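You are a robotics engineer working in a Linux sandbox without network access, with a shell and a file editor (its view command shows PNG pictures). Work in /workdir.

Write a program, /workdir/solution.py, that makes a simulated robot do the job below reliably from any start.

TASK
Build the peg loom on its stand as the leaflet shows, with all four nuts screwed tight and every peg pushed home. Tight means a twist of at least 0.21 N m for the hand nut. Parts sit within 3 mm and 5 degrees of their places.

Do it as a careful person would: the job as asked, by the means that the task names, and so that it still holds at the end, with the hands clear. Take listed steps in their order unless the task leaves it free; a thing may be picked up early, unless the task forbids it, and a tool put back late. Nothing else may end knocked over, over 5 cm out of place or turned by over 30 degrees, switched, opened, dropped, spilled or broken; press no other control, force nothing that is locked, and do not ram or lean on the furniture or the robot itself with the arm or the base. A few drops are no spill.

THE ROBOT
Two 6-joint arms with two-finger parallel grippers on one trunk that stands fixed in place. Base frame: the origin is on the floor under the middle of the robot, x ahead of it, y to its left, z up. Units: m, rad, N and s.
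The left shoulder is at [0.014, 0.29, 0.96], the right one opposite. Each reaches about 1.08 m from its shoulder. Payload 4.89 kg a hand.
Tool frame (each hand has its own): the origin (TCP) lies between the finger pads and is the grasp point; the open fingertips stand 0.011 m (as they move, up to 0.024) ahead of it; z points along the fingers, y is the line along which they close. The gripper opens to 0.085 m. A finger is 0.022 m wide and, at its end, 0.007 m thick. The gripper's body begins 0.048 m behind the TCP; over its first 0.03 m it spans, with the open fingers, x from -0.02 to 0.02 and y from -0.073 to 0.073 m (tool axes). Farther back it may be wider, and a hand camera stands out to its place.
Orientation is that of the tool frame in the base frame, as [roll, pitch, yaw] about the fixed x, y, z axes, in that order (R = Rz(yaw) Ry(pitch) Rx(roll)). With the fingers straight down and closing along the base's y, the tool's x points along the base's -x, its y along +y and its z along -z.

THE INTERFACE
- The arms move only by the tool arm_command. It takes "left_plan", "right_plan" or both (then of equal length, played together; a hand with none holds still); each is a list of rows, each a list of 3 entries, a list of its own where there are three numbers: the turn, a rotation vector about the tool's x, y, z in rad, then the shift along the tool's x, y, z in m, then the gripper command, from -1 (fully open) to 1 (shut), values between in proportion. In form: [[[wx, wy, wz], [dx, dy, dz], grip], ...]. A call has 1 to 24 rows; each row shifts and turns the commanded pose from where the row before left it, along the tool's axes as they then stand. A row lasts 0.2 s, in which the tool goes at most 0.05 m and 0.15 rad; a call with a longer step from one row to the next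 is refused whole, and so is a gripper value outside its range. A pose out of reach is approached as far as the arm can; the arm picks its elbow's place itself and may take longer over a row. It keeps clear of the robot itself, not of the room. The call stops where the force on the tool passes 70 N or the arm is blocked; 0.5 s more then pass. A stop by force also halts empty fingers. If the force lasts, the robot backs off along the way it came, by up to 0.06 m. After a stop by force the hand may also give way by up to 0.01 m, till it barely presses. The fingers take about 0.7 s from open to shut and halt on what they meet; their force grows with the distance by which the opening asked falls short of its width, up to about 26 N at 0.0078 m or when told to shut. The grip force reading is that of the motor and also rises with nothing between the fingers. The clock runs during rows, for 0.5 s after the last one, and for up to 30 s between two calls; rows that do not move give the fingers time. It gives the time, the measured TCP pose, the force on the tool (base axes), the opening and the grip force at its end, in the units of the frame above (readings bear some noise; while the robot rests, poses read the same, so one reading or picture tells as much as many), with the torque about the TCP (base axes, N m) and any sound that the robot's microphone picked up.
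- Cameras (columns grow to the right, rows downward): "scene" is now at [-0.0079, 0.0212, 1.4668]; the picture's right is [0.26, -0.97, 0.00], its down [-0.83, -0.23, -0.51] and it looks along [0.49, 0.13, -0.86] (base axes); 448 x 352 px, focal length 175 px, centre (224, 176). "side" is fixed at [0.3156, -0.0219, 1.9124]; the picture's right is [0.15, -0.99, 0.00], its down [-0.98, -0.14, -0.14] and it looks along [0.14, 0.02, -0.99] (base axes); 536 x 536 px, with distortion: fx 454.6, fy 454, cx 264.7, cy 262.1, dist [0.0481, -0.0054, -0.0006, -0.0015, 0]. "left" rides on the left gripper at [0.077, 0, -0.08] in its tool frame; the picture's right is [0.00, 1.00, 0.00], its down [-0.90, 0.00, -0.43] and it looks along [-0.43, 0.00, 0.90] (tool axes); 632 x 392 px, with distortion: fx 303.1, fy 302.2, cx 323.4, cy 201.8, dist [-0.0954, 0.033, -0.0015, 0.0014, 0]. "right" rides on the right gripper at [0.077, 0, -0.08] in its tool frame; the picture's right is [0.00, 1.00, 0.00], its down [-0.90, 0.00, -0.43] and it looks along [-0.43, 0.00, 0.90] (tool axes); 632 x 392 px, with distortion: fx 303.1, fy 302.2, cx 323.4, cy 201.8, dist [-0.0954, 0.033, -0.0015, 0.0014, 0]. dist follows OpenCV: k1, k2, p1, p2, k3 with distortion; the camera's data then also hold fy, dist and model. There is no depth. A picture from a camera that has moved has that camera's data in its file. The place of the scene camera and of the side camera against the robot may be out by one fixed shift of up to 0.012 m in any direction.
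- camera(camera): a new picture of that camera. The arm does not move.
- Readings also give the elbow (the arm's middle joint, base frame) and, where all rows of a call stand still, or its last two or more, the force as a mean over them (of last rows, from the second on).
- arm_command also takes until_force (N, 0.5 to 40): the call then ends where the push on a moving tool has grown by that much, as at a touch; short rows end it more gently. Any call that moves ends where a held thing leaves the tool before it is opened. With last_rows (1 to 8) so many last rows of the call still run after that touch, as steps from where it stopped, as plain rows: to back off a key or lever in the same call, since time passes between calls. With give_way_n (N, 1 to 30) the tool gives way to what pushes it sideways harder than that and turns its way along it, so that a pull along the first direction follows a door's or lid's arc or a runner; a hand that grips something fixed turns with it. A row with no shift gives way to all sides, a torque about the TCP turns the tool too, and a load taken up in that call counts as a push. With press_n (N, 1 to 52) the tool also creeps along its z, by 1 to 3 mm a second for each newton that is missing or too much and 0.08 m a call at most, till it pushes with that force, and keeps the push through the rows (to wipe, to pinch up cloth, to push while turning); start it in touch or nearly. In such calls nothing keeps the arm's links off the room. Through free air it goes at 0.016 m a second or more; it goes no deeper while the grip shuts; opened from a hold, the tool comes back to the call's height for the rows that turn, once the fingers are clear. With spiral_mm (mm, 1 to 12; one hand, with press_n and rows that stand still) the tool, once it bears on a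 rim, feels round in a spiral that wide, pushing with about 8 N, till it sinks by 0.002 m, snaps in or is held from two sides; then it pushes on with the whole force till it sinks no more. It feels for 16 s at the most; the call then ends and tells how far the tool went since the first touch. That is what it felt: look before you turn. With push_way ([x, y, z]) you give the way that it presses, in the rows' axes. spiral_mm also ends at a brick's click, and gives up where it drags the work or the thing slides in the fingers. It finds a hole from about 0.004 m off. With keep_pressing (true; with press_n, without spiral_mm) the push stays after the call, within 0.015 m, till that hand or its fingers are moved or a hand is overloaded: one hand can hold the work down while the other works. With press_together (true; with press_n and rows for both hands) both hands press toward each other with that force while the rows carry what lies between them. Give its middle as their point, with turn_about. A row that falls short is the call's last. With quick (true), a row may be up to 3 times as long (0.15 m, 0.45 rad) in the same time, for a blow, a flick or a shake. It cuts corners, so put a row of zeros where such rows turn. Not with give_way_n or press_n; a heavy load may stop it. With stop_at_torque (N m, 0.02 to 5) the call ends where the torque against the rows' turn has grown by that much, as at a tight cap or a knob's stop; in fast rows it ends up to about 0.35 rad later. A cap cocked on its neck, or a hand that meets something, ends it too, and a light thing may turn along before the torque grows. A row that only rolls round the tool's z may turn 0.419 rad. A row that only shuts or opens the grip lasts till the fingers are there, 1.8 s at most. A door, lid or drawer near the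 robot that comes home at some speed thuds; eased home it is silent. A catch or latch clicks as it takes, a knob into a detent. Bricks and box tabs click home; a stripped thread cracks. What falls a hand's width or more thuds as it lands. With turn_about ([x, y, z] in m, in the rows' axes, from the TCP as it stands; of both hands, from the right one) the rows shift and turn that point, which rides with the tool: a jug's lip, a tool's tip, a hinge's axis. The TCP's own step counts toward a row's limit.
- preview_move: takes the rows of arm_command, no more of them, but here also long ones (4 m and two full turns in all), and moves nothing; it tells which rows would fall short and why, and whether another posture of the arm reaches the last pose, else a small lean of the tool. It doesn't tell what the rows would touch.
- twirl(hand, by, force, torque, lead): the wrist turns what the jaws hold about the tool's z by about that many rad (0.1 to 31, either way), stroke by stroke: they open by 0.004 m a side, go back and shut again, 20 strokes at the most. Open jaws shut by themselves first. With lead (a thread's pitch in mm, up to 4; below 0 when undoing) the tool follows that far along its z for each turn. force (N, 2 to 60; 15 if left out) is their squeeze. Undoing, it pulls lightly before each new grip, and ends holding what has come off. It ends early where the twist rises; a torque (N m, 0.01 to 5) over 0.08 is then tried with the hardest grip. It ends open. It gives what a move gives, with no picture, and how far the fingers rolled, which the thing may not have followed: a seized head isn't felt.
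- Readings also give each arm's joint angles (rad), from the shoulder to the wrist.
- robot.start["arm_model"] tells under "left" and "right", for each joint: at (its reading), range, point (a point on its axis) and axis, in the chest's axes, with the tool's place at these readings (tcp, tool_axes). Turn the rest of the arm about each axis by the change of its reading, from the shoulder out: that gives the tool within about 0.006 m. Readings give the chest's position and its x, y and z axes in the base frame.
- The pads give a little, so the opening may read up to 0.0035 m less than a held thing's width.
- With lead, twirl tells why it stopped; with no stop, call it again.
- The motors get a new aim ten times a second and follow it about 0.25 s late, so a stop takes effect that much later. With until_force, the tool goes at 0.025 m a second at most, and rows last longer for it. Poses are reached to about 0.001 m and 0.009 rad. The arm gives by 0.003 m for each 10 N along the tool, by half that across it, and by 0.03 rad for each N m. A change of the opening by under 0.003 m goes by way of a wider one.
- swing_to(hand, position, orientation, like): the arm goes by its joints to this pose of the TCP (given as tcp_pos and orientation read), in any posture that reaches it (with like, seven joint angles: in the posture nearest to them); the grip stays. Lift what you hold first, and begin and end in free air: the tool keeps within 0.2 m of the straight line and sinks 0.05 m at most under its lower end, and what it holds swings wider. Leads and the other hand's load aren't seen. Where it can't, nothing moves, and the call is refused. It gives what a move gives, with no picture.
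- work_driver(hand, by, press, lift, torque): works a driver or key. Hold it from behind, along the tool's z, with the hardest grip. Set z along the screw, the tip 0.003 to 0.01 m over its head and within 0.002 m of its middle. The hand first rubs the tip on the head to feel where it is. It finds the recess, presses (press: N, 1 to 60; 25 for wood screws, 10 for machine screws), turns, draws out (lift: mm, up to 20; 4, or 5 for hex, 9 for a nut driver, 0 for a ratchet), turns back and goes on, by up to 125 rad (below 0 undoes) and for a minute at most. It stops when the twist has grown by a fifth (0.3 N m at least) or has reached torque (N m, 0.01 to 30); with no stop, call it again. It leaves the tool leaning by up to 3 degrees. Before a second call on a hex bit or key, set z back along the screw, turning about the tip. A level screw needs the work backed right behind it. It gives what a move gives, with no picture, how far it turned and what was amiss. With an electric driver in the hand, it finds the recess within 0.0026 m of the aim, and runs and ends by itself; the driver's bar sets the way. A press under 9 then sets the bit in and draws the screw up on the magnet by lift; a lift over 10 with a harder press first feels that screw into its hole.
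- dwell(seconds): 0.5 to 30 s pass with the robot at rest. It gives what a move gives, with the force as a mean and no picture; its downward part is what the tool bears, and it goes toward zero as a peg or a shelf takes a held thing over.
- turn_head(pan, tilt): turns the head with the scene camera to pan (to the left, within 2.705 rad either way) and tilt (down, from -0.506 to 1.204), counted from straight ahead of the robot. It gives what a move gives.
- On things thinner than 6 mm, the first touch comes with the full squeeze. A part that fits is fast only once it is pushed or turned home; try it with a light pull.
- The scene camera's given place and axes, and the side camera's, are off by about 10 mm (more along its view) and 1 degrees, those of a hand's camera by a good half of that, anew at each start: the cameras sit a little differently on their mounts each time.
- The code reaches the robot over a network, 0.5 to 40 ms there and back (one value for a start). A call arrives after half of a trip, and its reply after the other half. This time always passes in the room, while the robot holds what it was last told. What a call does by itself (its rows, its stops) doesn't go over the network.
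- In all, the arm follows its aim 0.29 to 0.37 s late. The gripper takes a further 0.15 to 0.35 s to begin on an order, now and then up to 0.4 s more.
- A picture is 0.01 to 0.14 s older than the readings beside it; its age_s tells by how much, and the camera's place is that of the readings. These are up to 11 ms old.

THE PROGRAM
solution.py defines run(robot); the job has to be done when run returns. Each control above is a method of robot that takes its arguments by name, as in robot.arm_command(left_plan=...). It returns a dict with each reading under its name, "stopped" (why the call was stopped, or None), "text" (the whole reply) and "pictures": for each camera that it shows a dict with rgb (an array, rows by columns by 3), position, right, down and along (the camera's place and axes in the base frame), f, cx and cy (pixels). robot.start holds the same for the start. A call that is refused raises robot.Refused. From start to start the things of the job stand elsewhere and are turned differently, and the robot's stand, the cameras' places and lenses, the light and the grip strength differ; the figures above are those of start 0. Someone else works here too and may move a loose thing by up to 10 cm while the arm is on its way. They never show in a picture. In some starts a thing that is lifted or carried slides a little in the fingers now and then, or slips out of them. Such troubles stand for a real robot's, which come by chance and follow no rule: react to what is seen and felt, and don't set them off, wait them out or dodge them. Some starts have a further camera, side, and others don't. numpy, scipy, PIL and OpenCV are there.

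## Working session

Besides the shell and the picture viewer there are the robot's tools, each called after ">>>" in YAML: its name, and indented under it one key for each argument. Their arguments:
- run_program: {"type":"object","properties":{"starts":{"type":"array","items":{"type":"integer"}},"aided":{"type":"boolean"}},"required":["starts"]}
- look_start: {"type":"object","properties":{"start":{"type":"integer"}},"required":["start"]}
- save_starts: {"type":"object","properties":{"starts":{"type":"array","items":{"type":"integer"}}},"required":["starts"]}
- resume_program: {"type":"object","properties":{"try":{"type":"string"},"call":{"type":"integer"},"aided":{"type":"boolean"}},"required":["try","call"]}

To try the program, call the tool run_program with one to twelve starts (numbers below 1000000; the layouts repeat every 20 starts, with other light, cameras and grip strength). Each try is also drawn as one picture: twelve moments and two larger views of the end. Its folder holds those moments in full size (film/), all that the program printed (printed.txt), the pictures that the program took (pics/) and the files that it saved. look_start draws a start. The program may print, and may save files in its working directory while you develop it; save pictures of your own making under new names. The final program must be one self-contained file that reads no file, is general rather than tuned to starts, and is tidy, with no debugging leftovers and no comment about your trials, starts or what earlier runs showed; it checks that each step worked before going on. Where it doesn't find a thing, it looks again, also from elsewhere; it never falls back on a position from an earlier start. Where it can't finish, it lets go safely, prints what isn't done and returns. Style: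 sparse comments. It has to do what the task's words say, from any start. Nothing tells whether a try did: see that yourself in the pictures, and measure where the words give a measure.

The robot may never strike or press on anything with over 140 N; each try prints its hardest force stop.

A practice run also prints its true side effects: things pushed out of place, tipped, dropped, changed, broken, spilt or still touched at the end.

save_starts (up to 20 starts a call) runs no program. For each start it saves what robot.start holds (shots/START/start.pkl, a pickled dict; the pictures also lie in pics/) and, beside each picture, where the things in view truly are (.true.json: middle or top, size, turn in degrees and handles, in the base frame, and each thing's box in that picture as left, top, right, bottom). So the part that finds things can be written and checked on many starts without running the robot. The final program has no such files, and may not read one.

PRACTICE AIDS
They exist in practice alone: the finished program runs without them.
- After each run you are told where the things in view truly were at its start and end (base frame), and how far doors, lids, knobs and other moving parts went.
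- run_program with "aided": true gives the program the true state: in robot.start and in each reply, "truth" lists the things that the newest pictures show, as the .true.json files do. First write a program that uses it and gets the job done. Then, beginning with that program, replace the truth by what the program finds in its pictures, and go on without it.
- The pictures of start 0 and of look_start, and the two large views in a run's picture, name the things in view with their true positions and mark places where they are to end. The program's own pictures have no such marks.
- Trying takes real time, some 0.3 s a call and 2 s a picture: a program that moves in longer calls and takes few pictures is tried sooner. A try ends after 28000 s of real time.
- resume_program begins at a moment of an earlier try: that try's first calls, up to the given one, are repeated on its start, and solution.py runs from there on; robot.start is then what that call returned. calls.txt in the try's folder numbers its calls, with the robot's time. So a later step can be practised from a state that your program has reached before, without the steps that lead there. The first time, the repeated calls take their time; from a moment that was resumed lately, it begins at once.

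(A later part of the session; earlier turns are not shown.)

```bash
cd /workdir && cat src/d_bench.py
```

```text
def arm_room(arm, T, tree, table):
    """How far the forearm stays from the table and from the points of a tree; -1 for a pose out of reach."""
    q = arm.solve(T)
    if q is None:
        return -1
    joints = arm.chain(q)[1][2:5]
    links = np.linspace(joints[:-1], joints[1:], 8).reshape(-1, 3)
    return min(links[:, 2].min() - table - 0.1, tree.query(links)[0].min(initial=1) - 0.07)


class Bench:
    """What is known of the table and the things on it."""

    def __init__(self, views):
        centre = np.mean([view.onto(view.K[:2, 2], HIGH - 0.4) for view in views], axis=0)
        self.table = min(np.arange(HIGH - 0.6, HIGH - 0.25, 0.01), key=lambda z: self.discord(views, centre, z))
        self.stand, self.fixtures, self.loose, self.built = None, [], [], []
        self.clutter, self.border, self.trail = np.zeros((0, 3)), None, []
        for shape, count, least in ((STAND, 1, 0.55), (BLOCK, 1, 0.55), (BAR, 2, 0.5), (RAIL, 2, 0.55)):
            for _, T in candidates(shape, shape.rests[0], views, self.things, self.table, centre, 0.58, least):
                thing = Thing(shape, T)
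                same = [other for other in self.things if other.shape is shape]
                if len(same) == count or any(norm(other.p - thing.p) < 0.025 for other in same):
                    continue
                if shape is STAND:
                    self.stand = thing
                else:
                    (self.loose if shape in KIT else self.fixtures).append(thing)
            if self.stand is None:
                raise Trouble('the stand is not in sight')
        self.find_leaflets(views)

    def find_leaflets(self, views):
        """Takes every pale upright sheet that faces the stand for a leaflet; the foot of a wall may count too."""
        self.fixtures, sheets = [thing for thing in self.fixtures if thing.shape is not LEAFLET], []
        for _, T in candidates(LEAFLET, np.eye(4), views, self.things, self.table, self.stand.p, 0.4, 0.5, 40):
            if apply(inverse(T), self.stand.p)[0] < -0.1 and all(norm(sheet.p - T[:3, 3]) > 0.15 for sheet in sheets):
                sheets.append(Thing(LEAFLET, T))
        self.fixtures += sheets[:4]

    @staticmethod
    def discord(views, centre, z):
        area = Map(views, centre, 0.45, 0.008, z)
        mean, several = area.mean('table'), area.valid.sum(0) > 1
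        return ((area.layers('table') - mean) ** 2 * area.valid).sum(0)[several].sum() / (mean * area.valid.sum(0))[several].sum()

    @property
    def things(self):
        return [self.stand] * (self.stand is not None) + self.fixtures + self.built + self.loose

    def others(self, *things):
        return [thing for thing in self.things if thing not in things]

    def cloud(self, *without):
        return np.concatenate([thing.cloud for thing in self.others(*without)])

    def missing(self, shape):
        return KIT[shape] - sum(thing.shape is shape for thing in self.built + self.loose)

    def calibrate(self, arm, views):
        landmarks = [thing for thing in self.things if thing.shape in (STAND, BLOCK, BAR, RAIL)]
        table, misfit = calibrate(arm, views, self.things, landmarks, self.table)
        for thing in self.others(*landmarks):
            thing.T = shifted(thing.T, (table - self.table) * Z)
        self.table = table
        return misfit

    def chart(self, views):
        """Notes the table's border and where things of no known shape stand on it."""
        area = Map(views, self.stand.p, 0.7, 0.006, self.table + 0.005, self.things, self.table)
        bare = area.layers('table').max(0) > 0.5
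        labels = ndimage.label(ndimage.binary_opening(bare, iterations=2) | ~area.seen & (ndimage.distance_transform_edt(~bare) < 6))[0]
        top = bare & (labels == np.bincount(labels[bare & (labels > 0)]).argmax())
        self.border = cv2.convexHull(area.points[top][:, :2].copy())
        inside = cv2.fillConvexPoly(np.zeros(bare.shape, np.uint8), cv2.convexHull(np.argwhere(top)[:, ::-1].astype(np.int32)), 1)
        strange = ndimage.binary_opening(ndimage.binary_erosion(inside, iterations=3) & area.seen & ~bare, np.ones((6, 6)))
        self.clutter = np.concatenate([area.points[::2, ::2][strange[::2, ::2]] + z * Z for z in (0.04, 0.11)])

    def measure_loom(self, views, reach=0.005):
        """Fits the stand with all that is built on it as one body."""
        solids = STAND.solids + [s.moved(t.seat) for t in self.built for s in t.shape.solids if t.shape is not NUT]
        others = self.others(self.stand, *(t for t in self.built if t.shape is not NUT))
        loom, fits = Shape('loom', 'warm', solids), []
        for shift in grid((0, 0.01, -0.01), (0, 0.01, -0.01), [0]):
            fits.append(Fit(Thing(loom, self.stand.T @ pose(shift)), views, others, FLAT, reach))
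            if fits[-1].weakest() > 0.4:
                break
        fit = max(fits, key=Fit.weakest)
        self.note('loom w%.2f' % fit.weakest(), fit, np.r_[(fit.p - self.stand.p)[:2], wrap(heading(fit.T[:3, 0]) - heading(self.stand.T[:3, 0]))])
        if fit.quality < 0.45 or fit.weakest() < 0.25:
            return False
        self.place_stand(fit.T)
        return True

    def place_stand(self, T):
        self.stand.T = T
        for thing in self.built:
            thing.T = T @ thing.seat

    def locate_loom(self, views):
        """Measures the loom, and searches for it nearby if it is not where it was; False if it is not found."""
        old, others = self.stand.T, self.others(self.stand, *self.built)
        if self.measure_loom(views, 0.008):
            return True
        for _, T in candidates(STAND, STAND.rests[0], views, others, self.table, self.stand.p, 0.2, 0.1, 4):
            self.place_stand(T if T[:3, 0] @ old[:3, 0] > 0 else spun(T, np.pi))
            if self.measure_loom(views, 0.012):
                return True
        self.place_stand(old)
        return False

    def update(self, views, centre, radius):
        """Checks the things in view and searches for the parts that are not accounted for; False if the loom is not seen."""
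        sight = lambda thing: sorted((v for v in views if v.shows(thing) > 0.6), key=lambda v: norm(v.p - thing.p))[:4]
        located = bool(sight(self.stand)) and self.locate_loom(sight(self.stand))
        self.loose = [thing for thing in self.loose if not thing.astray]
        for thing in self.loose[:]:
            if sight(thing):
                fit = best_fit(thing, sight(thing), self.others(thing))
                if fit.good:
                    thing.T = fit.T
                elif fit.count > 20:
                    self.loose.remove(thing)
        for shape, seat in self.due():
            part = Thing(shape, self.stand.T @ seat)
            if self.missing(shape) > 0 and sight(part) and not any(overlap(thing, part) for thing in self.loose):
                fit = best_fit(part, sight(part), self.others(self.stand), reach=0.003)
                self.note('seat ' + shape.name, fit, fit.p - part.p)
                part.T = fit.T
                self.loose += [part] * bool(fit.good and self.fills(part, seat))
        for shape in KIT:
            if self.missing(shape) > 0:
                others = [thing for thing in self.things if thing.shape is not RACK or shape is not ROD]
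                fits = find(shape, views, others, self.table, centre, radius, 2 * self.missing(shape) + 4)
                for fit in [fit for fit in fits if self.plausible(Thing(shape, fit.T), views)][:self.missing(shape)]:
                    self.loose.append(Thing(shape, fit.T))
                    self.clutter = self.clutter[cKDTree(self.loose[-1].cloud[:, :2]).query(self.clutter[:, :2])[0] > 0.02]
            rods = [thing for thing in self.loose if thing.shape is ROD and thing.p[2] > self.table + 0.012]
            if len(rods) == 2 and abs(rods[0].axis @ rods[1].axis) > 0.99 and norm(rods[0].p - rods[1].p) < 0.06:
                rack = Thing(RACK, pose([*(rods[0].p + rods[1].p)[:2] / 2, self.table], rods[0].T[:3, :3]))
                self.fixtures = [thing for thing in self.fixtures if thing.shape is not RACK] + [rack]
        return located

    def plausible(self, part, views):
        """Whether a part can lie there: on the table, not inside another thing and, if a rod, with its colour."""
        if gaps(self.stand.T, STAND.boxes, part.cloud).min() < -0.004 or any(overlap(thing, part) for thing in self.loose + self.built):
            return False
        core = part.p + np.outer(np.linspace(-0.1, 0.1, 20), part.axis)
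        orange = part.shape is not ROD or any(view.sample(view.mask('orange'), view.project(core)).mean() > 0.3 for view in views)
        return orange and self.open_to_parts(part.p[None])[0]

    def open_to_parts(self, points, margin=0.015):
        """Which points are over the table and not under or behind a leaflet."""
        planes = ConvexHull(self.border[:, 0]).equations
        allowed = (points[:, :2] @ planes[:, :2].T + planes[:, 2]).max(1) < margin
        for sheet in (thing for thing in self.fixtures if thing.shape is LEAFLET):
            x, y, _ = apply(inverse(sheet.T), points).T
            allowed &= (x < -0.002) | (x > 0.4) | (np.abs(y) > 0.225)
        return allowed

    def find_astray(self, shape, views, centre):
        clutter = cKDTree(self.clutter[:, :2])
        allowed = lambda points: self.open_to_parts(points, -0.01) & (clutter.query(points[:, :2])[0] > 0.02)
        return find_astray(shape, views, self.things, self.table, centre, allowed)

    def fills(self, part, seat):
        target = Thing(part.shape, self.stand.T @ seat)
        error = (part.p - target.p) * ((0.6, 0.6, 0.2) if part.shape is NUT else 1)
        return norm(error) < 0.0025 and part.upright and abs(part.axis @ target.axis) > (0.98 if part.shape is NUT else 0.997)

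    def in_the_way(self, part):
        return part.astray or any((np.abs(apply(inverse(T), part.cloud)[:, :2]) < (0.098, 0.117)).all(1).any() for T in self.track())

    def track(self):
        """The stand's pose, and its poses on the way back if it has been slid aside."""
        places = self.trail + [self.stand.p]
        return [self.stand.T] + [pose(p, self.stand.T[:3, :3]) for a, b in zip(places, places[1:]) for p in np.linspace(a, b, 12)]

    def count_built(self, part, seat):
        self.loose.remove(part)
        self.built.append(part)
        part.seat, part.astray = seat, False

    def due(self):
        """The steps whose places are still empty."""
        return [(shape, seat) for shape, seat in STEPS if not any(t.shape is shape and np.allclose(t.seat[:2, 3], seat[:2, 3]) for t in self.built)]

    def floor(self, obstacles):
        """Which cells of the table are free, on a grid along the stand's axes, and a function that gives the cells of points."""
        cell = lambda points: np.round(((points[..., :2] - self.stand.p[:2]) @ self.stand.T[:2, :2] + 0.7) / CELL).astype(np.int32)
        index = lambda points: tuple(np.moveaxis(cell(points).clip(0, 279), -1, 0))
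        free = cv2.fillConvexPoly(np.zeros((280, 280), np.uint8), cell(self.border[:, 0])[:, ::-1].copy(), 1)
        free[index(np.r_[obstacles, self.clutter])] = 0
        return free, index

    def traps(self, part):
        """Whether a small part lies on the table between the stand's feet."""
        return not part.shape.long and (np.abs(apply(inverse(self.stand.T), part.p)) < (0.115, 0.09, 0.021)).all()

    def threaded(self, part):
        """The places along a beam, from its middle, at which a stud runs through it."""
        tips = apply(inverse(part.T) @ self.stand.T, np.c_[STUDS, np.full(4, 0.062)])
        reach = STUD_SPAN.get(part.shape, 1)
        return [x - np.sign(x) * 0.005 for x, y, z in tips if np.hypot(abs(x) - reach, y) < 0.006 and z * np.sign(part.T[2, 2]) > -0.009]

    def escapes(self, part):
        """Ways of two legs on which the loom can slide away from a part; on the first it may sweep the part along."""
        x, y, _ = apply(inverse(self.stand.T), part.p)
        out = self.stand.T[:3, :3] @ (np.sign(x) * X if abs(y) < 0.1 else np.sign(y) * Y)
        free, index = self.floor(self.cloud(self.stand, *self.built, *filter(self.traps, self.loose)))
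        free = cv2.erode(free, np.ones((int(0.21 / CELL) + 1, int(0.24 / CELL) + 1)))
        room = (cv2.distanceTransform(free, cv2.DIST_L2, 3) - cv2.distanceTransform(1 - free, cv2.DIST_L2, 3)) * CELL
        legs, share = grid(*[np.arange(-0.42, 0.43, 0.012)] * 2, (0.04, 0.06, 0.08, 0.1, 0.12)), np.linspace(0, 1, 40)[:, None, None]
        first, second = legs * (1, 1, 0), -legs[:, 2:] * out
        clear = room[index(self.stand.p + np.r_[share * first, first + share[::3] * second])]
        left_at = np.maximum((part.p - self.stand.p) @ out, 0.03 + first @ out) + legs[:, 2] - (0 if self.traps(part) else 0.03 + first @ out)
        costs = norm(first, axis=1) + 30 * np.maximum(0.02 - clear, 0).mean(0) + 10 * np.maximum(0.15 - left_at, 0)
        order = np.argsort(costs)
        order = order[((clear.min(0) >= min(clear[0, 0], 0.005)) & (left_at > 0.115))[order]]
        return [(self.stand.p + first[i], self.stand.p + first[i] + second[i]) for i in order[:600:12]]

    def spots(self, part, R, tilt=0 * X):
        """Free places for a part to lie in this orientation, turned any way about the vertical, as penalties and poses.

        With a tilt, each pose is the one from which the part falls into the place about its lowest edge."""
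        footprint = grid(np.linspace(-0.105, 0.105, 12), np.linspace(-0.118, 0.118, 12), [0])
        free, index = self.floor(np.concatenate([self.cloud(part)] + [apply(T, footprint) for T in self.track()]))
        room = cv2.distanceTransform(free, cv2.DIST_L2, 3) * CELL
        cells, yaws = grid(*[np.arange(-0.4, 0.41, 0.025)] * 2) + self.stand.p[:2], [turn(a * Z) for a in np.arange(12) * np.pi / 6]
        body = part.shape.cloud[::len(part.shape.cloud) // 24] @ R.T
        clear = np.array([room[index(cells[:, None] + (body @ yaw.T)[:, :2])].min(1) for yaw in yaws])
        penalties = 100 * np.maximum(0.07 - clear, 0) + 8 * norm(cells - part.p[:2], axis=1)
        order = np.argwhere(clear > 0.03)[np.argsort(penalties[clear > 0.03])]
        held = turn(tilt) @ R
        edge = part.shape.cloud[(part.shape.cloud @ held[2]).argmin()]
        resting = pose([*(R @ edge - held @ edge)[:2], -held[2] @ edge], held)
        return [(penalties[i, j], pose([*cells[j], self.table], yaws[i]) @ resting) for i, j in np.r_[order[:24], order[24:2500:25]]]
```

```bash
cd /workdir && cat src/a_geom.py src/aa_shapes.py
```

```text
"""Builds the peg loom: rails, bars, nuts, lease rods, then the pegs of the far and of the near bar."""
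import itertools
import re

import cv2
import numpy as np
from scipy import ndimage
from scipy.optimize import least_squares
from scipy.spatial import ConvexHull, cKDTree
from scipy.spatial.transform import Rotation

X, Y, Z = np.eye(3)
norm = np.linalg.norm


class Trouble(Exception):
    """A step did not work and may be tried again."""


def turn(v):
    return cv2.Rodrigues(np.asarray(v, float))[0]


def rotvec(R):
    return Rotation.from_matrix(R).as_rotvec()


def wrap(a, period=2 * np.pi):
    return (a + period / 2) % period - period / 2


def heading(v):
    return np.arctan2(v[1], v[0])


def swing(a, b):
    """The rotation vector of the least turn from direction a to b."""
    axis = np.cross(a, b)
    return axis / max(norm(axis), 1e-12) * np.arctan2(norm(axis), a @ b)


def pose(p, R=np.eye(3)):
    T = np.eye(4)
    T[:3, :3], T[:3, 3] = R, p
    return T


def inverse(T):
    return pose(-T[:3, :3].T @ T[:3, 3], T[:3, :3].T)


def apply(T, points):
    return np.asarray(points, float) @ T[:3, :3].T + T[:3, 3]


def shifted(T, d):
    return pose(T[:3, 3] + d, T[:3, :3])


def backed(T, distance):
    return shifted(T, -distance * T[:3, 2])


def spun(T, angle):
    return pose(T[:3, 3], turn(angle * Z) @ T[:3, :3])


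def tool(yaw, pitch=0.0):
    """Fingers down, the camera behind the direction yaw; a positive pitch makes it look down more steeply."""
    return turn(yaw * Z) @ turn((np.pi + pitch) * Y)


def ramp(value, low, high):
    return np.clip((value - low) / (high - low), 0, 1)


def gaps(T, boxes, cloud):
    """How far each point of the cloud is from the nearest of the boxes at pose T."""
    points = apply(inverse(T), cloud).astype(np.float32)
    middle, half = np.float32(boxes.mean(1)), np.float32(np.diff(boxes, axis=1)[:, 0] / 2)
    each = [np.abs(points[None, :, k] - middle[:, k, None]) - half[:, k, None] for k in range(3)]
    return np.maximum(np.maximum(each[0], each[1]), each[2]).min(0)


def lowest(T, boxes):
    return T[2, 3] + (boxes * T[2, :3]).min(1).sum(1).min()


class Solid:
    """A convex piece: its corners, points all over it, and the outlines that a camera sees on it."""

    def __init__(self, corners, cloud):
        self.corners, self.cloud, self.outlines = corners, cloud, []

    def show(self, points, contrast, facing=None, mark=False):
        self.outlines.append((np.array(points, float), np.array(contrast, float), facing, mark))
        return self

    def moved(self, T):
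        solid = Solid(apply(T, self.corners), apply(T, self.cloud))
        for points, contrast, facing, mark in self.outlines:
            solid.show(apply(T, points), contrast, None if facing is None else T[:3, :3] @ facing, mark)
        return solid


def grid(*axes):
    return np.array(list(itertools.product(*axes)), float)


def circle(r, z, x=0.0, y=0.0):
    a = np.linspace(0, 2 * np.pi, 48, endpoint=False)
    return np.c_[x + r * np.cos(a), y + r * np.sin(a), np.full(48, z)]


def box(x, y, z, spacing=0.008):
    cloud = grid(*(np.linspace(low, high, int(np.ceil((high - low) / spacing)) + 1) for low, high in (x, y, z)))
    return Solid(grid(x, y, z), cloud[((cloud == cloud.min(0)) | (cloud == cloud.max(0))).any(1)])


def lathe(*profile):
    corners = np.concatenate([circle(r, z) for z, r in profile])
    levels = np.linspace(profile[0][0], profile[-1][0], int((profile[-1][0] - profile[0][0]) / 0.007) + 2)
    return Solid(corners, np.concatenate([circle(np.interp(z, *zip(*profile)), z)[::4] for z in levels]))


def span(half, middle=0.0):
    return middle - half, middle + half


class Shape:
    """rests lists the ways in which it can lie, as a turn and the height of its origin; the first is upright."""

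    def __init__(self, name, colour, solids, rests=((0 * X, 0.0),)):
        self.name, self.colour, self.solids = name, colour, solids
        self.rests = [pose(z * Z, turn(v)) for v, z in rests]
        self.cloud = np.concatenate([solid.cloud for solid in solids])
        self.half = np.abs(self.cloud).max(0)
        self.boxes = np.array([[solid.corners.min(0), solid.corners.max(0)] for solid in solids])
        self.long = bool(self.half[0] > 0.1)


DARK, TAN = (0, -1, 0), (1, -0.5, -0.5)
STUDS = grid((0.082, -0.082), (0.1, -0.1))
PEG_HOLES = 0.031 * np.arange(-2, 3)
PEG_RIM = np.array([(z, side * r, 0) for z, r in ((-0.017, 0.0039), (-0.011, 0.0039), (-0.005, 0.0065), (0.001, 0.005), (0.008, 0.0065), (0.015, 0.0065))
                    for side in (1, -1)] + [(-0.0195, 0, -1), (0.0195, 0, 1)])


def make_stand():
    solids = [box(span(0.025), span(0.085), (0, 0.0165)).show(grid(span(0.025), span(0.085), [0.0165]), (1, -0.7, 0), Z)]
    for y in (0.1, -0.1):
        solids.append(box(span(0.105), span(0.0175, y), (0, 0.02)).show(grid(span(0.105), span(0.0175, y), [0.02]), (1, -0.7, 0), Z))
    solids += [lathe((0.02, 0.004), (0.065, 0.004)).moved(pose([x, y, 0])) for x, y in STUDS]
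    return Shape('stand', 'warm', solids)


def make_beam(name, colour, contrast, length, width, stud, notches=(), blind=()):
    x, y, z = span(length / 2), span(width / 2), span(0.009)
    solid = box(x, y, z)
    for side in (1, -1):
        solid.show(grid(x, [side * y[1]], z), contrast, side * Y).show(grid(x, y, [side * z[1]]), contrast, side * Z)
        for at in (stud, -stud):
            solid.show(circle(0.0044, side * z[1], at), DARK, side * Z, True)
        for at in notches:
            solid.show(grid(span(0.0063, at), [side * y[1]], (0.001, 0.009)), DARK, side * Y, True)
    for at in notches:
        solid.show(grid(span(0.0063, at), y, [z[1]]), (0, 0, -1), Z, True)
    for at in blind:
        solid.show(circle(0.004, z[1], at), DARK, Z, True)
    rests = [(0 * X, 0.009), (np.pi / 2 * X, y[1]), (-np.pi / 2 * X, y[1]), (np.pi * X, 0.009)]
    return Shape(name, colour, [solid], rests)


def make_nut():
    """A knob with six lobes on a brass boss."""
    knob, boss = lathe((-0.0045, 0.016), (0.009, 0.016)), lathe((-0.009, 0.009), (-0.0045, 0.009))
    lobes = 0.0143 + 0.0016 * np.cos(np.arange(48) * np.pi / 4)
    knob.show(circle(lobes, 0.009), (0, 0, 1), Z).show(circle(0.005, 0.009), (0, -0.5, -0.5), Z, True)
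    knob.show(circle(lobes, -0.0045), (0, 0, 1), -Z).show(knob.corners[knob.corners[:, 1] > 0.005] * (0.92, 0.92, 1), (0, 0, 1), Y)
    boss.show(circle(0.009, -0.009), (1, 0, -1), -Z, True).show(boss.corners[boss.corners[:, 1] > 0], (1, 0, -1), Y)
    return Shape('nut', 'pale', [knob, boss], [(0 * X, 0.009), (np.pi / 2 * X, 0.015), (np.pi * X, 0.009)])


def make_peg():
    profiles = (((-0.0195, 0.003), (-0.0185, 0.0039), (-0.0065, 0.0039)), ((-0.0065, 0.0065), (-0.0035, 0.0065), (0.0005, 0.005)),
                ((0.0005, 0.005), (0.0065, 0.0065), (0.0165, 0.0065), (0.0195, 0.0047)))
    solids = [solid.show(solid.corners, TAN) for solid in (lathe(*profile) for profile in profiles)]
    return Shape('peg', 'warm', solids, [(0 * X, 0.0195), (np.pi / 2 * Y, 0.0065)])


def make_rod():
    solid = lathe((-0.12, 0.006), (0.12, 0.006))
    return Shape('rod', 'warm', [solid.show(solid.corners, TAN).moved(pose(0 * X, turn(np.pi / 2 * Y)))], [(0 * X, 0.014)])


def make_stud():
    solid = lathe((0.056, 0.004), (0.064, 0.004), (0.065, 0.0032))
    return Shape('stud', 'pale', [solid.show(solid.corners, (0, -0.8, 1))])


def make_block():
    solid = box(span(0.105), span(0.04), (0, 0.018)).show(grid(span(0.105), span(0.04), [0.018]), (-0.5, 0, 1), Z)
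    for x, y in grid(0.044 * np.arange(-2, 3), span(0.023)):
        solid.show(circle(0.0043, 0.018, x, y), DARK, Z, True)
    return Shape('block', 'teal', [solid])


def make_leaflet():
    """Its origin is the middle of the lower edge; x points to the back."""
    strips = [box((0, 0), span(0.213), (z, z + 0.052), 0.011).moved(pose(0 * X, turn(0.45 * Y))) for z in np.arange(6) * 0.052]
    return Shape('leaflet', 'pale', strips)


STAND, STUD, BLOCK, LEAFLET = make_stand(), make_stud(), make_block(), make_leaflet()
NUT, PEG, ROD = make_nut(), make_peg(), make_rod()
RAIL = make_beam('rail', 'pale', (1, 0, 0), 0.21, 0.026, 0.082, notches=(0.026, -0.026))
BAR = make_beam('bar', 'green', (0, 1, -0.6), 0.236, 0.028, 0.1, blind=PEG_HOLES)
RACK = Shape('rack', 'warm', [box(span(0.07), span(0.009), (0, 0.006))] + [box(span(0.007, x), span(0.035), (0, 0.02)) for x in (0.072, -0.072)])


def hand_boxes(opening):
    """The gripper with its camera and wrist, as lower and upper corners in the tool frame."""
    y = opening / 2
    tip = np.sqrt(0.0575 ** 2 - (y - 0.0057) ** 2) - 0.033
    finger = [(0.011, y, y + 0.0105, tip - 0.015, tip), (0.011, y, y + 0.0145, tip - 0.0375, tip - 0.015),
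              (0.015, y, y + 0.031, tip - 0.052, tip - 0.0375), (0.02, y, min(y + 0.043, 0.073), tip - 0.075, tip - 0.052)]
    boxes = [((-x, side * y0, z0), (x, side * y1, z1)) for x, y0, y1, z0, z1 in finger for side in (1, -1)]
    boxes += [((-0.02, -0.07, -0.095), (0.02, 0.07, -0.048)), ((-0.04, -0.04, -0.14), (0.04, 0.04, -0.068)),
              ((0.03, -0.028, -0.125), (0.102, 0.028, -0.064)), ((-0.06, -0.06, -0.36), (0.06, 0.06, -0.14))]
    return np.sort(boxes, axis=1)


class Thing:
    def __init__(self, shape, T, astray=False):
        self.shape, self.T, self.seat, self.astray = shape, T, None, astray

    @property
    def axis(self):
        return self.T[:3, 0 if self.shape.long else 2]

    @property
    def upright(self):
        return self.shape is ROD or self.T[2, 2] > 0.9

    @property
    def inverted(self):
        return self.shape is not ROD and self.T[2, 2] < -0.5

    @property
    def p(self):
        return self.T[:3, 3]

    @property
    def cloud(self):
        return apply(self.T, self.shape.cloud)


KIT = {RAIL: 2, BAR: 2, ROD: 2, NUT: 4, PEG: 10}
ENTRY = {RAIL: 0.045, BAR: 0.027, NUT: 0.009, ROD: 0.009, PEG: 0.013}
PUSH = {RAIL: 8, BAR: 8, NUT: 4, ROD: 6, PEG: 8}
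HOME = {RAIL: 0.011, BAR: 0.011, NUT: 0.0079, ROD: 0.006, PEG: 0.0025}
HUE = {RAIL: 'pine', BAR: 'green', NUT: 'ivory', ROD: 'orange', PEG: 'tan'}
STUD_SPAN = {RAIL: 0.082, BAR: 0.1}
NUT_SEAT, THREAD, PITCH, FACET = 0.065, 0.0076, 0.00125, np.pi / 6
TWIST_AIM, TWIST_LEAST = 0.3, 0.24
ACROSS = turn(np.pi / 2 * Z)
STEPS = ([(RAIL, pose([0, y, 0.029])) for y in (0.1, -0.1)] + [(BAR, pose([x, 0, 0.047], ACROSS)) for x in (0.082, -0.082)]
         + [(NUT, pose([x, y, NUT_SEAT])) for x, y in STUDS] + [(ROD, pose([x, 0, 0.035], ACROSS)) for x in (0.026, -0.026)]
         + [(PEG, pose([x, y, 0.0625])) for x in (0.082, -0.082) for y in PEG_HOLES])

HIGH, WRIST_STEP, CELL = 1.15, 0.009, 0.005
CAMERA, GAZE = np.array([0.077, 0, -0.08]), np.array([-0.43, 0, 0.903])
VANTAGES = ((0, 0.3, 0, 0.34), (1.3, 0.1, 0.05, 0.31), (-1.3, 0.1, -0.05, 0.31), (-1.3, 0.35, 0.08, 0.26), (0, -0.2, -0.08, 0.26), (0, 0.1, 0.07, 0.21),
            (1.3, 0.35, -0.08, 0.27), (0.6, 0, 0, 0.36), (-0.6, 0, 0, 0.36), (0, -0.3, 0.08, 0.33), (2.4, 0.5, 0, 0.3), (-2.4, 0.5, 0, 0.3))
CLOSE_VANTAGES = [(yaw, pitch, 0, 0.22) for pitch in (0.1, -0.15, 0.4) for yaw in (-0.7, 0.8, 2.3, -2.2)]
```

```bash
cd /workdir && cat src/c_arm.py && cat devtail.py && cat mk.py
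```

```text
class Arm:
    def __init__(self, robot, side):
        self.robot, self.side = robot, side
        model = robot.start['arm_model'][side]
        self.joints = [i for i, axis in enumerate(model['axis']) if any(axis)]
        self.home, self.limits, points, axes = (np.array(model[k])[self.joints] for k in ('at', 'range', 'point', 'axis'))
        chest = pose(robot.start['chest position'], np.array(robot.start['chest axes']).T)
        self.points = apply(chest, points)
        self.axes = axes / norm(axes, axis=1)[:, None] @ chest[:3, :3].T
        self.tip = chest @ pose(model['tcp'], np.array(model['tool_axes']).T)
        # The last joint is counted so that it grows as the hand rolls about its z.
        self.signs = np.r_[np.ones(5), np.sign(self.axes[5] @ self.tip[:3, 2])]
        self.axes, self.home, self.limits = self.axes * self.signs[:, None], self.home * self.signs, np.sort(self.limits * self.signs[:, None])
        self.park = pose(self.points[0] * (1, 1, 0) + (0.3, np.sign(self.points[0, 1]) * 0.18, HIGH), tool(0))
        self.mount, self.tone = np.zeros(6), table_tone(robot.start['pictures'][side]['rgb'])
        self.order = -1.0
        self.load, self.hold, self.grip_width = None, np.eye(4), 0.0
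        self.read(robot.start)

    def read(self, reply):
        get = lambda key: np.array(reply[f'{self.side}_{key}'], float)
        self.T = pose(get('tcp_pos'), Rotation.from_euler('xyz', get('orientation')).as_matrix())
        self.p, self.R = self.T[:3, 3], self.T[:3, :3]
        self.q = get('joint angles')[self.joints] * self.signs
        self.width, self.force, self.torque = float(get('width')), get('contact_force'), get('ft_torque')
        self.stopped = reply['stopped']
        if self.load:
            self.load.T = self.T @ self.hold

    @property
    def holding(self):
        return self.load is not None and self.width > max(self.grip_width - 0.0065, 0.004)

    def look(self):
        return View(self.robot.camera(camera=self.side)['pictures'][self.side], self)

    def distance(self, p):
        return norm((p - self.points[0])[:2])

    def chain(self, q):
        """The tool's pose and each joint's point and axis."""
        R, t, points, axes = np.eye(3), np.zeros(3), [], []
        for point, axis, angle in zip(self.points, self.axes, q - self.home):
            points.append(R @ point + t)
            axes.append(R @ axis)
            R = R @ turn(axis * angle)
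            t = points[-1] - R @ point
        return pose(t, R) @ self.tip, np.array(points), np.array(axes)

    def guess(self, T):
        q = self.home.copy()
        pan = wrap(heading(T[:3, 3] - self.points[0]) - heading(self.tip[:3, 3] - self.points[0]))
        level = turn(swing(T[:3, 2], -Z)) @ T[:3, 1]
        q[0] += pan * self.axes[0, 2]
        q[5] = wrap(q[5] + (heading(level) - heading(self.tip[:3, 1]) - pan) * self.axes[5, 2])
        return q

    def solve(self, T):
        """Joint angles for a pose with the elbow up and some margin to every limit, or None."""
        q = self.guess(T)
        for _ in range(25):
            now, points, axes = self.chain(q)
            error = np.r_[T[:3, 3] - now[:3, 3], rotvec(T[:3, :3] @ now[:3, :3].T)]
            if norm(error) < 5e-4:
                q[5] = wrap(q[5])
                inside = np.all(q > self.limits[:, 0] + 0.05) and np.all(q < self.limits[:, 1] - 0.05)
                return q if inside and 0.4 < q[4] < np.pi - 0.4 else None
            J = np.c_[np.cross(axes, now[:3, 3] - points), axes].T
            step = np.linalg.solve(J.T @ J + 1e-5 * np.eye(6), J.T @ error)
            q += step * min(1, 0.5 / np.abs(step).max())
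            q[2] = np.clip(q[2], 0.22, self.limits[2, 1] - 0.06)
        return None

    def reaches(self, *poses):
        """Whether the arm can go through these poses; near its body the robot itself is asked."""
        angles = [self.solve(T) for T in poses]
        if any(q is None for q in angles) or np.ptp([q[5] for q in angles]) > 2:
            return False
        if all(T[0, 3] > 0.4 and T[2, 2] < -0.9 for T in poses):
            return True
        high = [shifted(T, max(1.05 - T[2, 3], 0) * Z) for T in (self.T, poses[0])]
        way = self.line(*high, self.twist_to(angles[0]))
        way = high[:1] + way[::-len(way) // 6][::-1] + list(poses)
        short = self.robot.preview_move(**{self.side + '_plan': self.rows(way)}).get(self.side + ' hand would fall short')
        return all(int(row) <= len(way) - len(poses) for row in re.findall(r'\d+', (short or '').split('(')[0]))

    def line(self, A, B, twist=None, step=0.04):
        """Poses from A to B; twist picks the way round about the tool's axis."""
        lean = swing(A[:3, 2], B[:3, 2])
        roll = heading((turn(lean) @ A[:3, :3]).T @ B[:3, 0])
        if twist is not None:
            roll = twist + wrap(roll - twist)
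        way = B[:3, 3] - A[:3, 3]
        n = int(max(norm(way) / step, np.hypot(norm(lean), roll) / 0.14)) + 1
        return [pose(A[:3, 3] + way * t, turn(lean * t) @ A[:3, :3] @ turn(roll * t * Z)) for t in np.arange(1, n + 1) / n]

    def twist_to(self, q):
        """The roll about the tool's axis that keeps the wrist within its range on the way to q."""
        return -(q - self.q)[[0, 5]] @ np.sign(self.axes[[0, 5], 2])

    def rows(self, poses):
        steps = [inverse(A) @ B for A, B in zip([self.T] + poses, poses)]
        return [[rotvec(S[:3, :3]).tolist(), S[:3, 3].tolist(), self.order] for S in steps]

    def still(self, count):
        return [[[0, 0, 0], [0, 0, 0], self.order]] * count

    def play(self, rows, **options):
        """Plays rows; False if they ended at the touch or twist asked for."""
        for i in range(0, len(rows), 24):
            self.read(self.robot.arm_command(**{self.side + '_plan': rows[i:i + 24]}, **options))
            if self.load and not self.holding:
                raise Trouble(f'the {self.load.shape.name} has slipped out')
            if self.stopped and not (options and 'asked' in self.stopped or 'spiral_mm' in options and not re.search('limit|left the', self.stopped)):
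                raise Trouble(self.stopped)
            if self.stopped:
                return False
        return True

    def follow(self, path):
        self.play(self.rows(path) + self.still(3))
        if norm(self.p - path[-1][:3, 3]) > 0.02:
            raise Trouble(f'the {self.side} arm fell short')

    def steady(self, T):
        """The nearest pose that the wrist can hold: it turns in steps about each of the tool's axes."""
        error = rotvec(self.R.T @ T[:3, :3])
        return pose(T[:3, 3], self.R @ turn(WRIST_STEP * np.round(error / WRIST_STEP) * (np.abs(error) > 0.56 * WRIST_STEP)))

    def step(self, T, step=0.02, **options):
        return self.play(self.rows(self.line(self.T, self.steady(T), step=step)) + self.still(3), **options)

    def settle(self, T, tolerance, tries=10):
        """Corrects the pose in free air until the point between the fingertips is within tolerance."""
        for i in range(tries + 1):
            near = self.steady(T)
            error = apply(T, 0.025 * Z) - apply(pose(self.p, near[:3, :3]), 0.025 * Z)
            if i == tries or norm(error * (1, 1, 0.3)) < tolerance + 0.00005 * i and np.allclose(near[:3, :3], self.R):
                break
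            self.step(pose(self.p + error, T[:3, :3]))
        if norm(error) > tolerance + 0.003:
            raise Trouble(f'the {self.side} hand does not get there')

    def advance(self, T, way, force, step=0.004):
        """Goes to T along way, or until it meets something with that force; gives the distance left."""
        for _ in range(6):
            left = (T[:3, 3] - self.p) @ way
            if left < 0.0006 or not self.step(shifted(T, -max(left - 0.015, 0) * way), step, until_force=force):
                break
        return (T[:3, 3] - self.p) @ way

    def press(self, force, rows=8, **options):
        """Pushes down until the hand bears with that force and sinks no more."""
        for _ in range(8):
            before = self.p[2]
            self.play(self.still(rows), press_n=force, push_way=(-self.R[2]).tolist(), **options)
            if options or before - self.p[2] < 0.004 and self.force[2] > 0.6 * force:
                return

    def relax(self, free):
        """Gives way until the hand bears no more than it did in free air."""
        for _ in range(3):
            push = self.R.T @ (self.force - free)
            if norm(push) < 2.5:
                return
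            self.play([[[0, 0, 0], (push * (0.00012, 0.00012, 0.00027)).clip(-0.008, 0.008).tolist(), self.order]] + self.still(3))

    def roll(self, angle, rate=0.4, lead=0.0, **options):
        """Turns about the tool's axis by at most rate in a row, and goes along it by lead for each full turn."""
        count = int(abs(angle) / rate) + 1
        return self.play([[[0, 0, angle / count], [0, 0, lead * angle / count / (2 * np.pi)], self.order]] * count + self.still(2), **options)

    def set_opening(self, width):
        self.order = float(np.clip(1 - 2 * width / 0.085, -1, 1))

    def grip(self, width):
        self.set_opening(width)
        self.play(self.still(3))


# ---- development only ----
import pickle, time, os, traceback, copy
np.set_printoptions(precision=2, suppress=True, linewidth=170)
LOG = open('log.txt', 'a')
T0, LIMIT = time.time(), 6000
SH = {s.name: s for s in (STAND, BLOCK, BAR, RAIL, ROD, NUT, PEG, LEAFLET, RACK)}


class Proxy:
    def __init__(self, robot):
        self.robot, self.start, self.n, self.t, self.truth, self.pics = robot, robot.start, 0, 0, None, 0
        self.Refused = robot.Refused

    def __getattr__(self, name):
        def call(**k):
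            self.n += 1
            if time.time() - T0 > LIMIT:
                raise SystemExit('time limit')
            r = getattr(self.robot, name)(**k)
            self.t = r.get('time_s', self.t)
            if r.get('truth'):
                self.truth = r['truth']
            if name == 'camera':
                self.pics += 1
            if r.get('stopped'):
                log('   stop:', r['stopped'][:150], {x: k[x] for x in k if 'plan' not in x})
            snd = [l for l in r.get('text', '').split('\n') if re.search('sound|thud|click|crack', l)]
            if snd:
                log('   sound:', snd)
            return r
        return call


def log(*a):
    print('%4d %4.0f %4.0f' % (PROXY.n, PROXY.t, time.time() - T0), *a, file=LOG, flush=True)


def _note(self, label, fit, values):
    log('  ', label, '' if fit is None else 'q%.2f m%.2f n%d' % (fit.quality, fit.marks, fit.count), 1000 * np.asarray(values))


Builder.note = Bench.note = _note
_print = print


def print(*a, **k):
    if 'file' not in k:
        log('PRINT', *a)
    _print(*a, **k)


def dump(b):
    th = lambda t: (t.shape.name, t.T, t.seat)
    B = b.bench
    return dict(start={k: v for k, v in b.arms[0].start0.items()}, arm=b.arms.index(b.arm), arms=[(a.mount, a.tone, a.order) for a in b.arms],
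                table=B.table, clutter=B.clutter, border=B.border, stand=th(B.stand), fixtures=[th(t) for t in B.fixtures],
                loose=[th(t) for t in B.loose], built=[th(t) for t in B.built], extra={k: v for k, v in vars(b).items() if k not in ('arms', 'arm', 'bench', 'robot') and isinstance(v, (int, float, str, np.ndarray))})


def restore(robot, S):
    def th(x):
        t = Thing(SH[x[0]], x[1])
        t.seat = x[2]
        return t
    now = robot.start
    robot.start = S['start']
    b = Builder(robot)
    for a, (m, tone, order) in zip(b.arms, S['arms']):
        a.mount, a.tone, a.order, a.start0 = m, tone, order, S['start']
        if now is not None and 'left_tcp_pos' in now:
            a.read(now)
    b.arm = b.arms[S['arm']]
    B = b.bench = Bench.__new__(Bench)
    B.table, B.clutter, B.border, B.stand = S['table'], S['clutter'], S['border'], th(S['stand'])
    B.fixtures, B.loose, B.built = ([th(x) for x in S[k]] for k in ('fixtures', 'loose', 'built'))
    vars(b).update(S['extra'])
    return b


def traced(cls, name, show=lambda *a: ''):
    f = getattr(cls, name)

    def g(self, *a, **k):
        log(name, show(self, *a))
        try:
            return f(self, *a, **k)
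        except Trouble as t:
            log(' !', name, t)
            raise
        except Exception:
            log(' !!', name, traceback.format_exc())
            raise
    setattr(cls, name, g)


def _install(self, shape, seat):
    pickle.dump(dump(self), open('state_%04d.pkl' % PROXY.n, 'wb'))
    return '%s %s built %d loose %s' % (shape.name, seat[:2, 3] * 1000, len(self.bench.built), ''.join(t.shape.name[:2] + ('' if t.upright else '*') + ' ' for t in self.bench.loose))


traced(Builder, 'install', _install)
traced(Builder, 'take', lambda s, part, arm, g, w, slack: '%s %s at %s slack %.3f' % (arm.side, part.shape.name, part.p * 1000, slack))
for _n in ('search', 'free_hand', 'relay', 'set_down', 'tighten', 'overview', 'survey', 'rescue', 'audit', 'withdraw', 'overturn', 'unfold', 'uncover', 'slide', 'swivel', 'extract'):
    traced(Builder, _n)
traced(Bench, 'update')
_look = Arm.look


def look(self):
    reply = self.robot.camera(camera=self.side)
    pickle.dump(dict(side=self.side, T=self.T, width=self.width, mount=self.mount, tone=self.tone, pic={**reply['pictures'][self.side], 'rgb': cv2.imencode('.png', reply['pictures'][self.side]['rgb'])[1]}, truth=reply.get('truth'),
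                     things=[(t.shape.name, t.T) for t in BUILDER.bench.things] if BUILDER.bench else None, load=self.load and (self.load.shape.name, self.load.T)), open('view_%04d.pkl' % PROXY.n, 'wb'))
    log('   look', self.side, PROXY.pics)
    return View(reply['pictures'][self.side], self)


Arm.look = look
_Builder = Builder


def run(robot):
    global PROXY, BUILDER, Builder
    PROXY = Proxy(robot)
    if RESUME:
        PROXY.n = int(RESUME[-8:-4])
        Builder = _Builder
        BUILDER = restore(PROXY, pickle.load(open(RESUME, 'rb')))
        BUILDER.prepare = lambda: None
    else:
        BUILDER = _Builder(PROXY)
        for a in BUILDER.arms:
            a.start0 = {k: v for k, v in robot.start.items() if k != 'pictures'}
    if EXTRA:
        return EXTRA(BUILDER)
    try:
        BUILDER.work()
    except BaseException:
        log(traceback.format_exc())
        _print('CRASH', traceback.format_exc()[-300:])
    log('end')
import sys,glob
# mk.py [final] | mk.py [resume.pkl] [extra.py]
src=''.join(open(f).read() for f in sorted(glob.glob('/workdir/src/*.py')))
a=sys.argv[1:]
if a==['final']:
    import re
    src=re.sub(r"\n    def note\(self, \*args\):\n        pass\n","",src)
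    src=''.join(l for l in src.splitlines(True) if 'self.note(' not in l)
else:
    res=[x for x in a if x.endswith('.pkl')];ex=[x for x in a if x.endswith('.py')]
    src+=open('/workdir/devtail.py').read()+'\nRESUME = %r\nEXTRA = None\n'%('/workdir/'+res[0] if res else None)
    if ex: src+=open(ex[0]).read()
open('/workdir/solution.py','w').write(src)
compile(src,'solution.py','exec');print(len(src.splitlines()),'lines')
```

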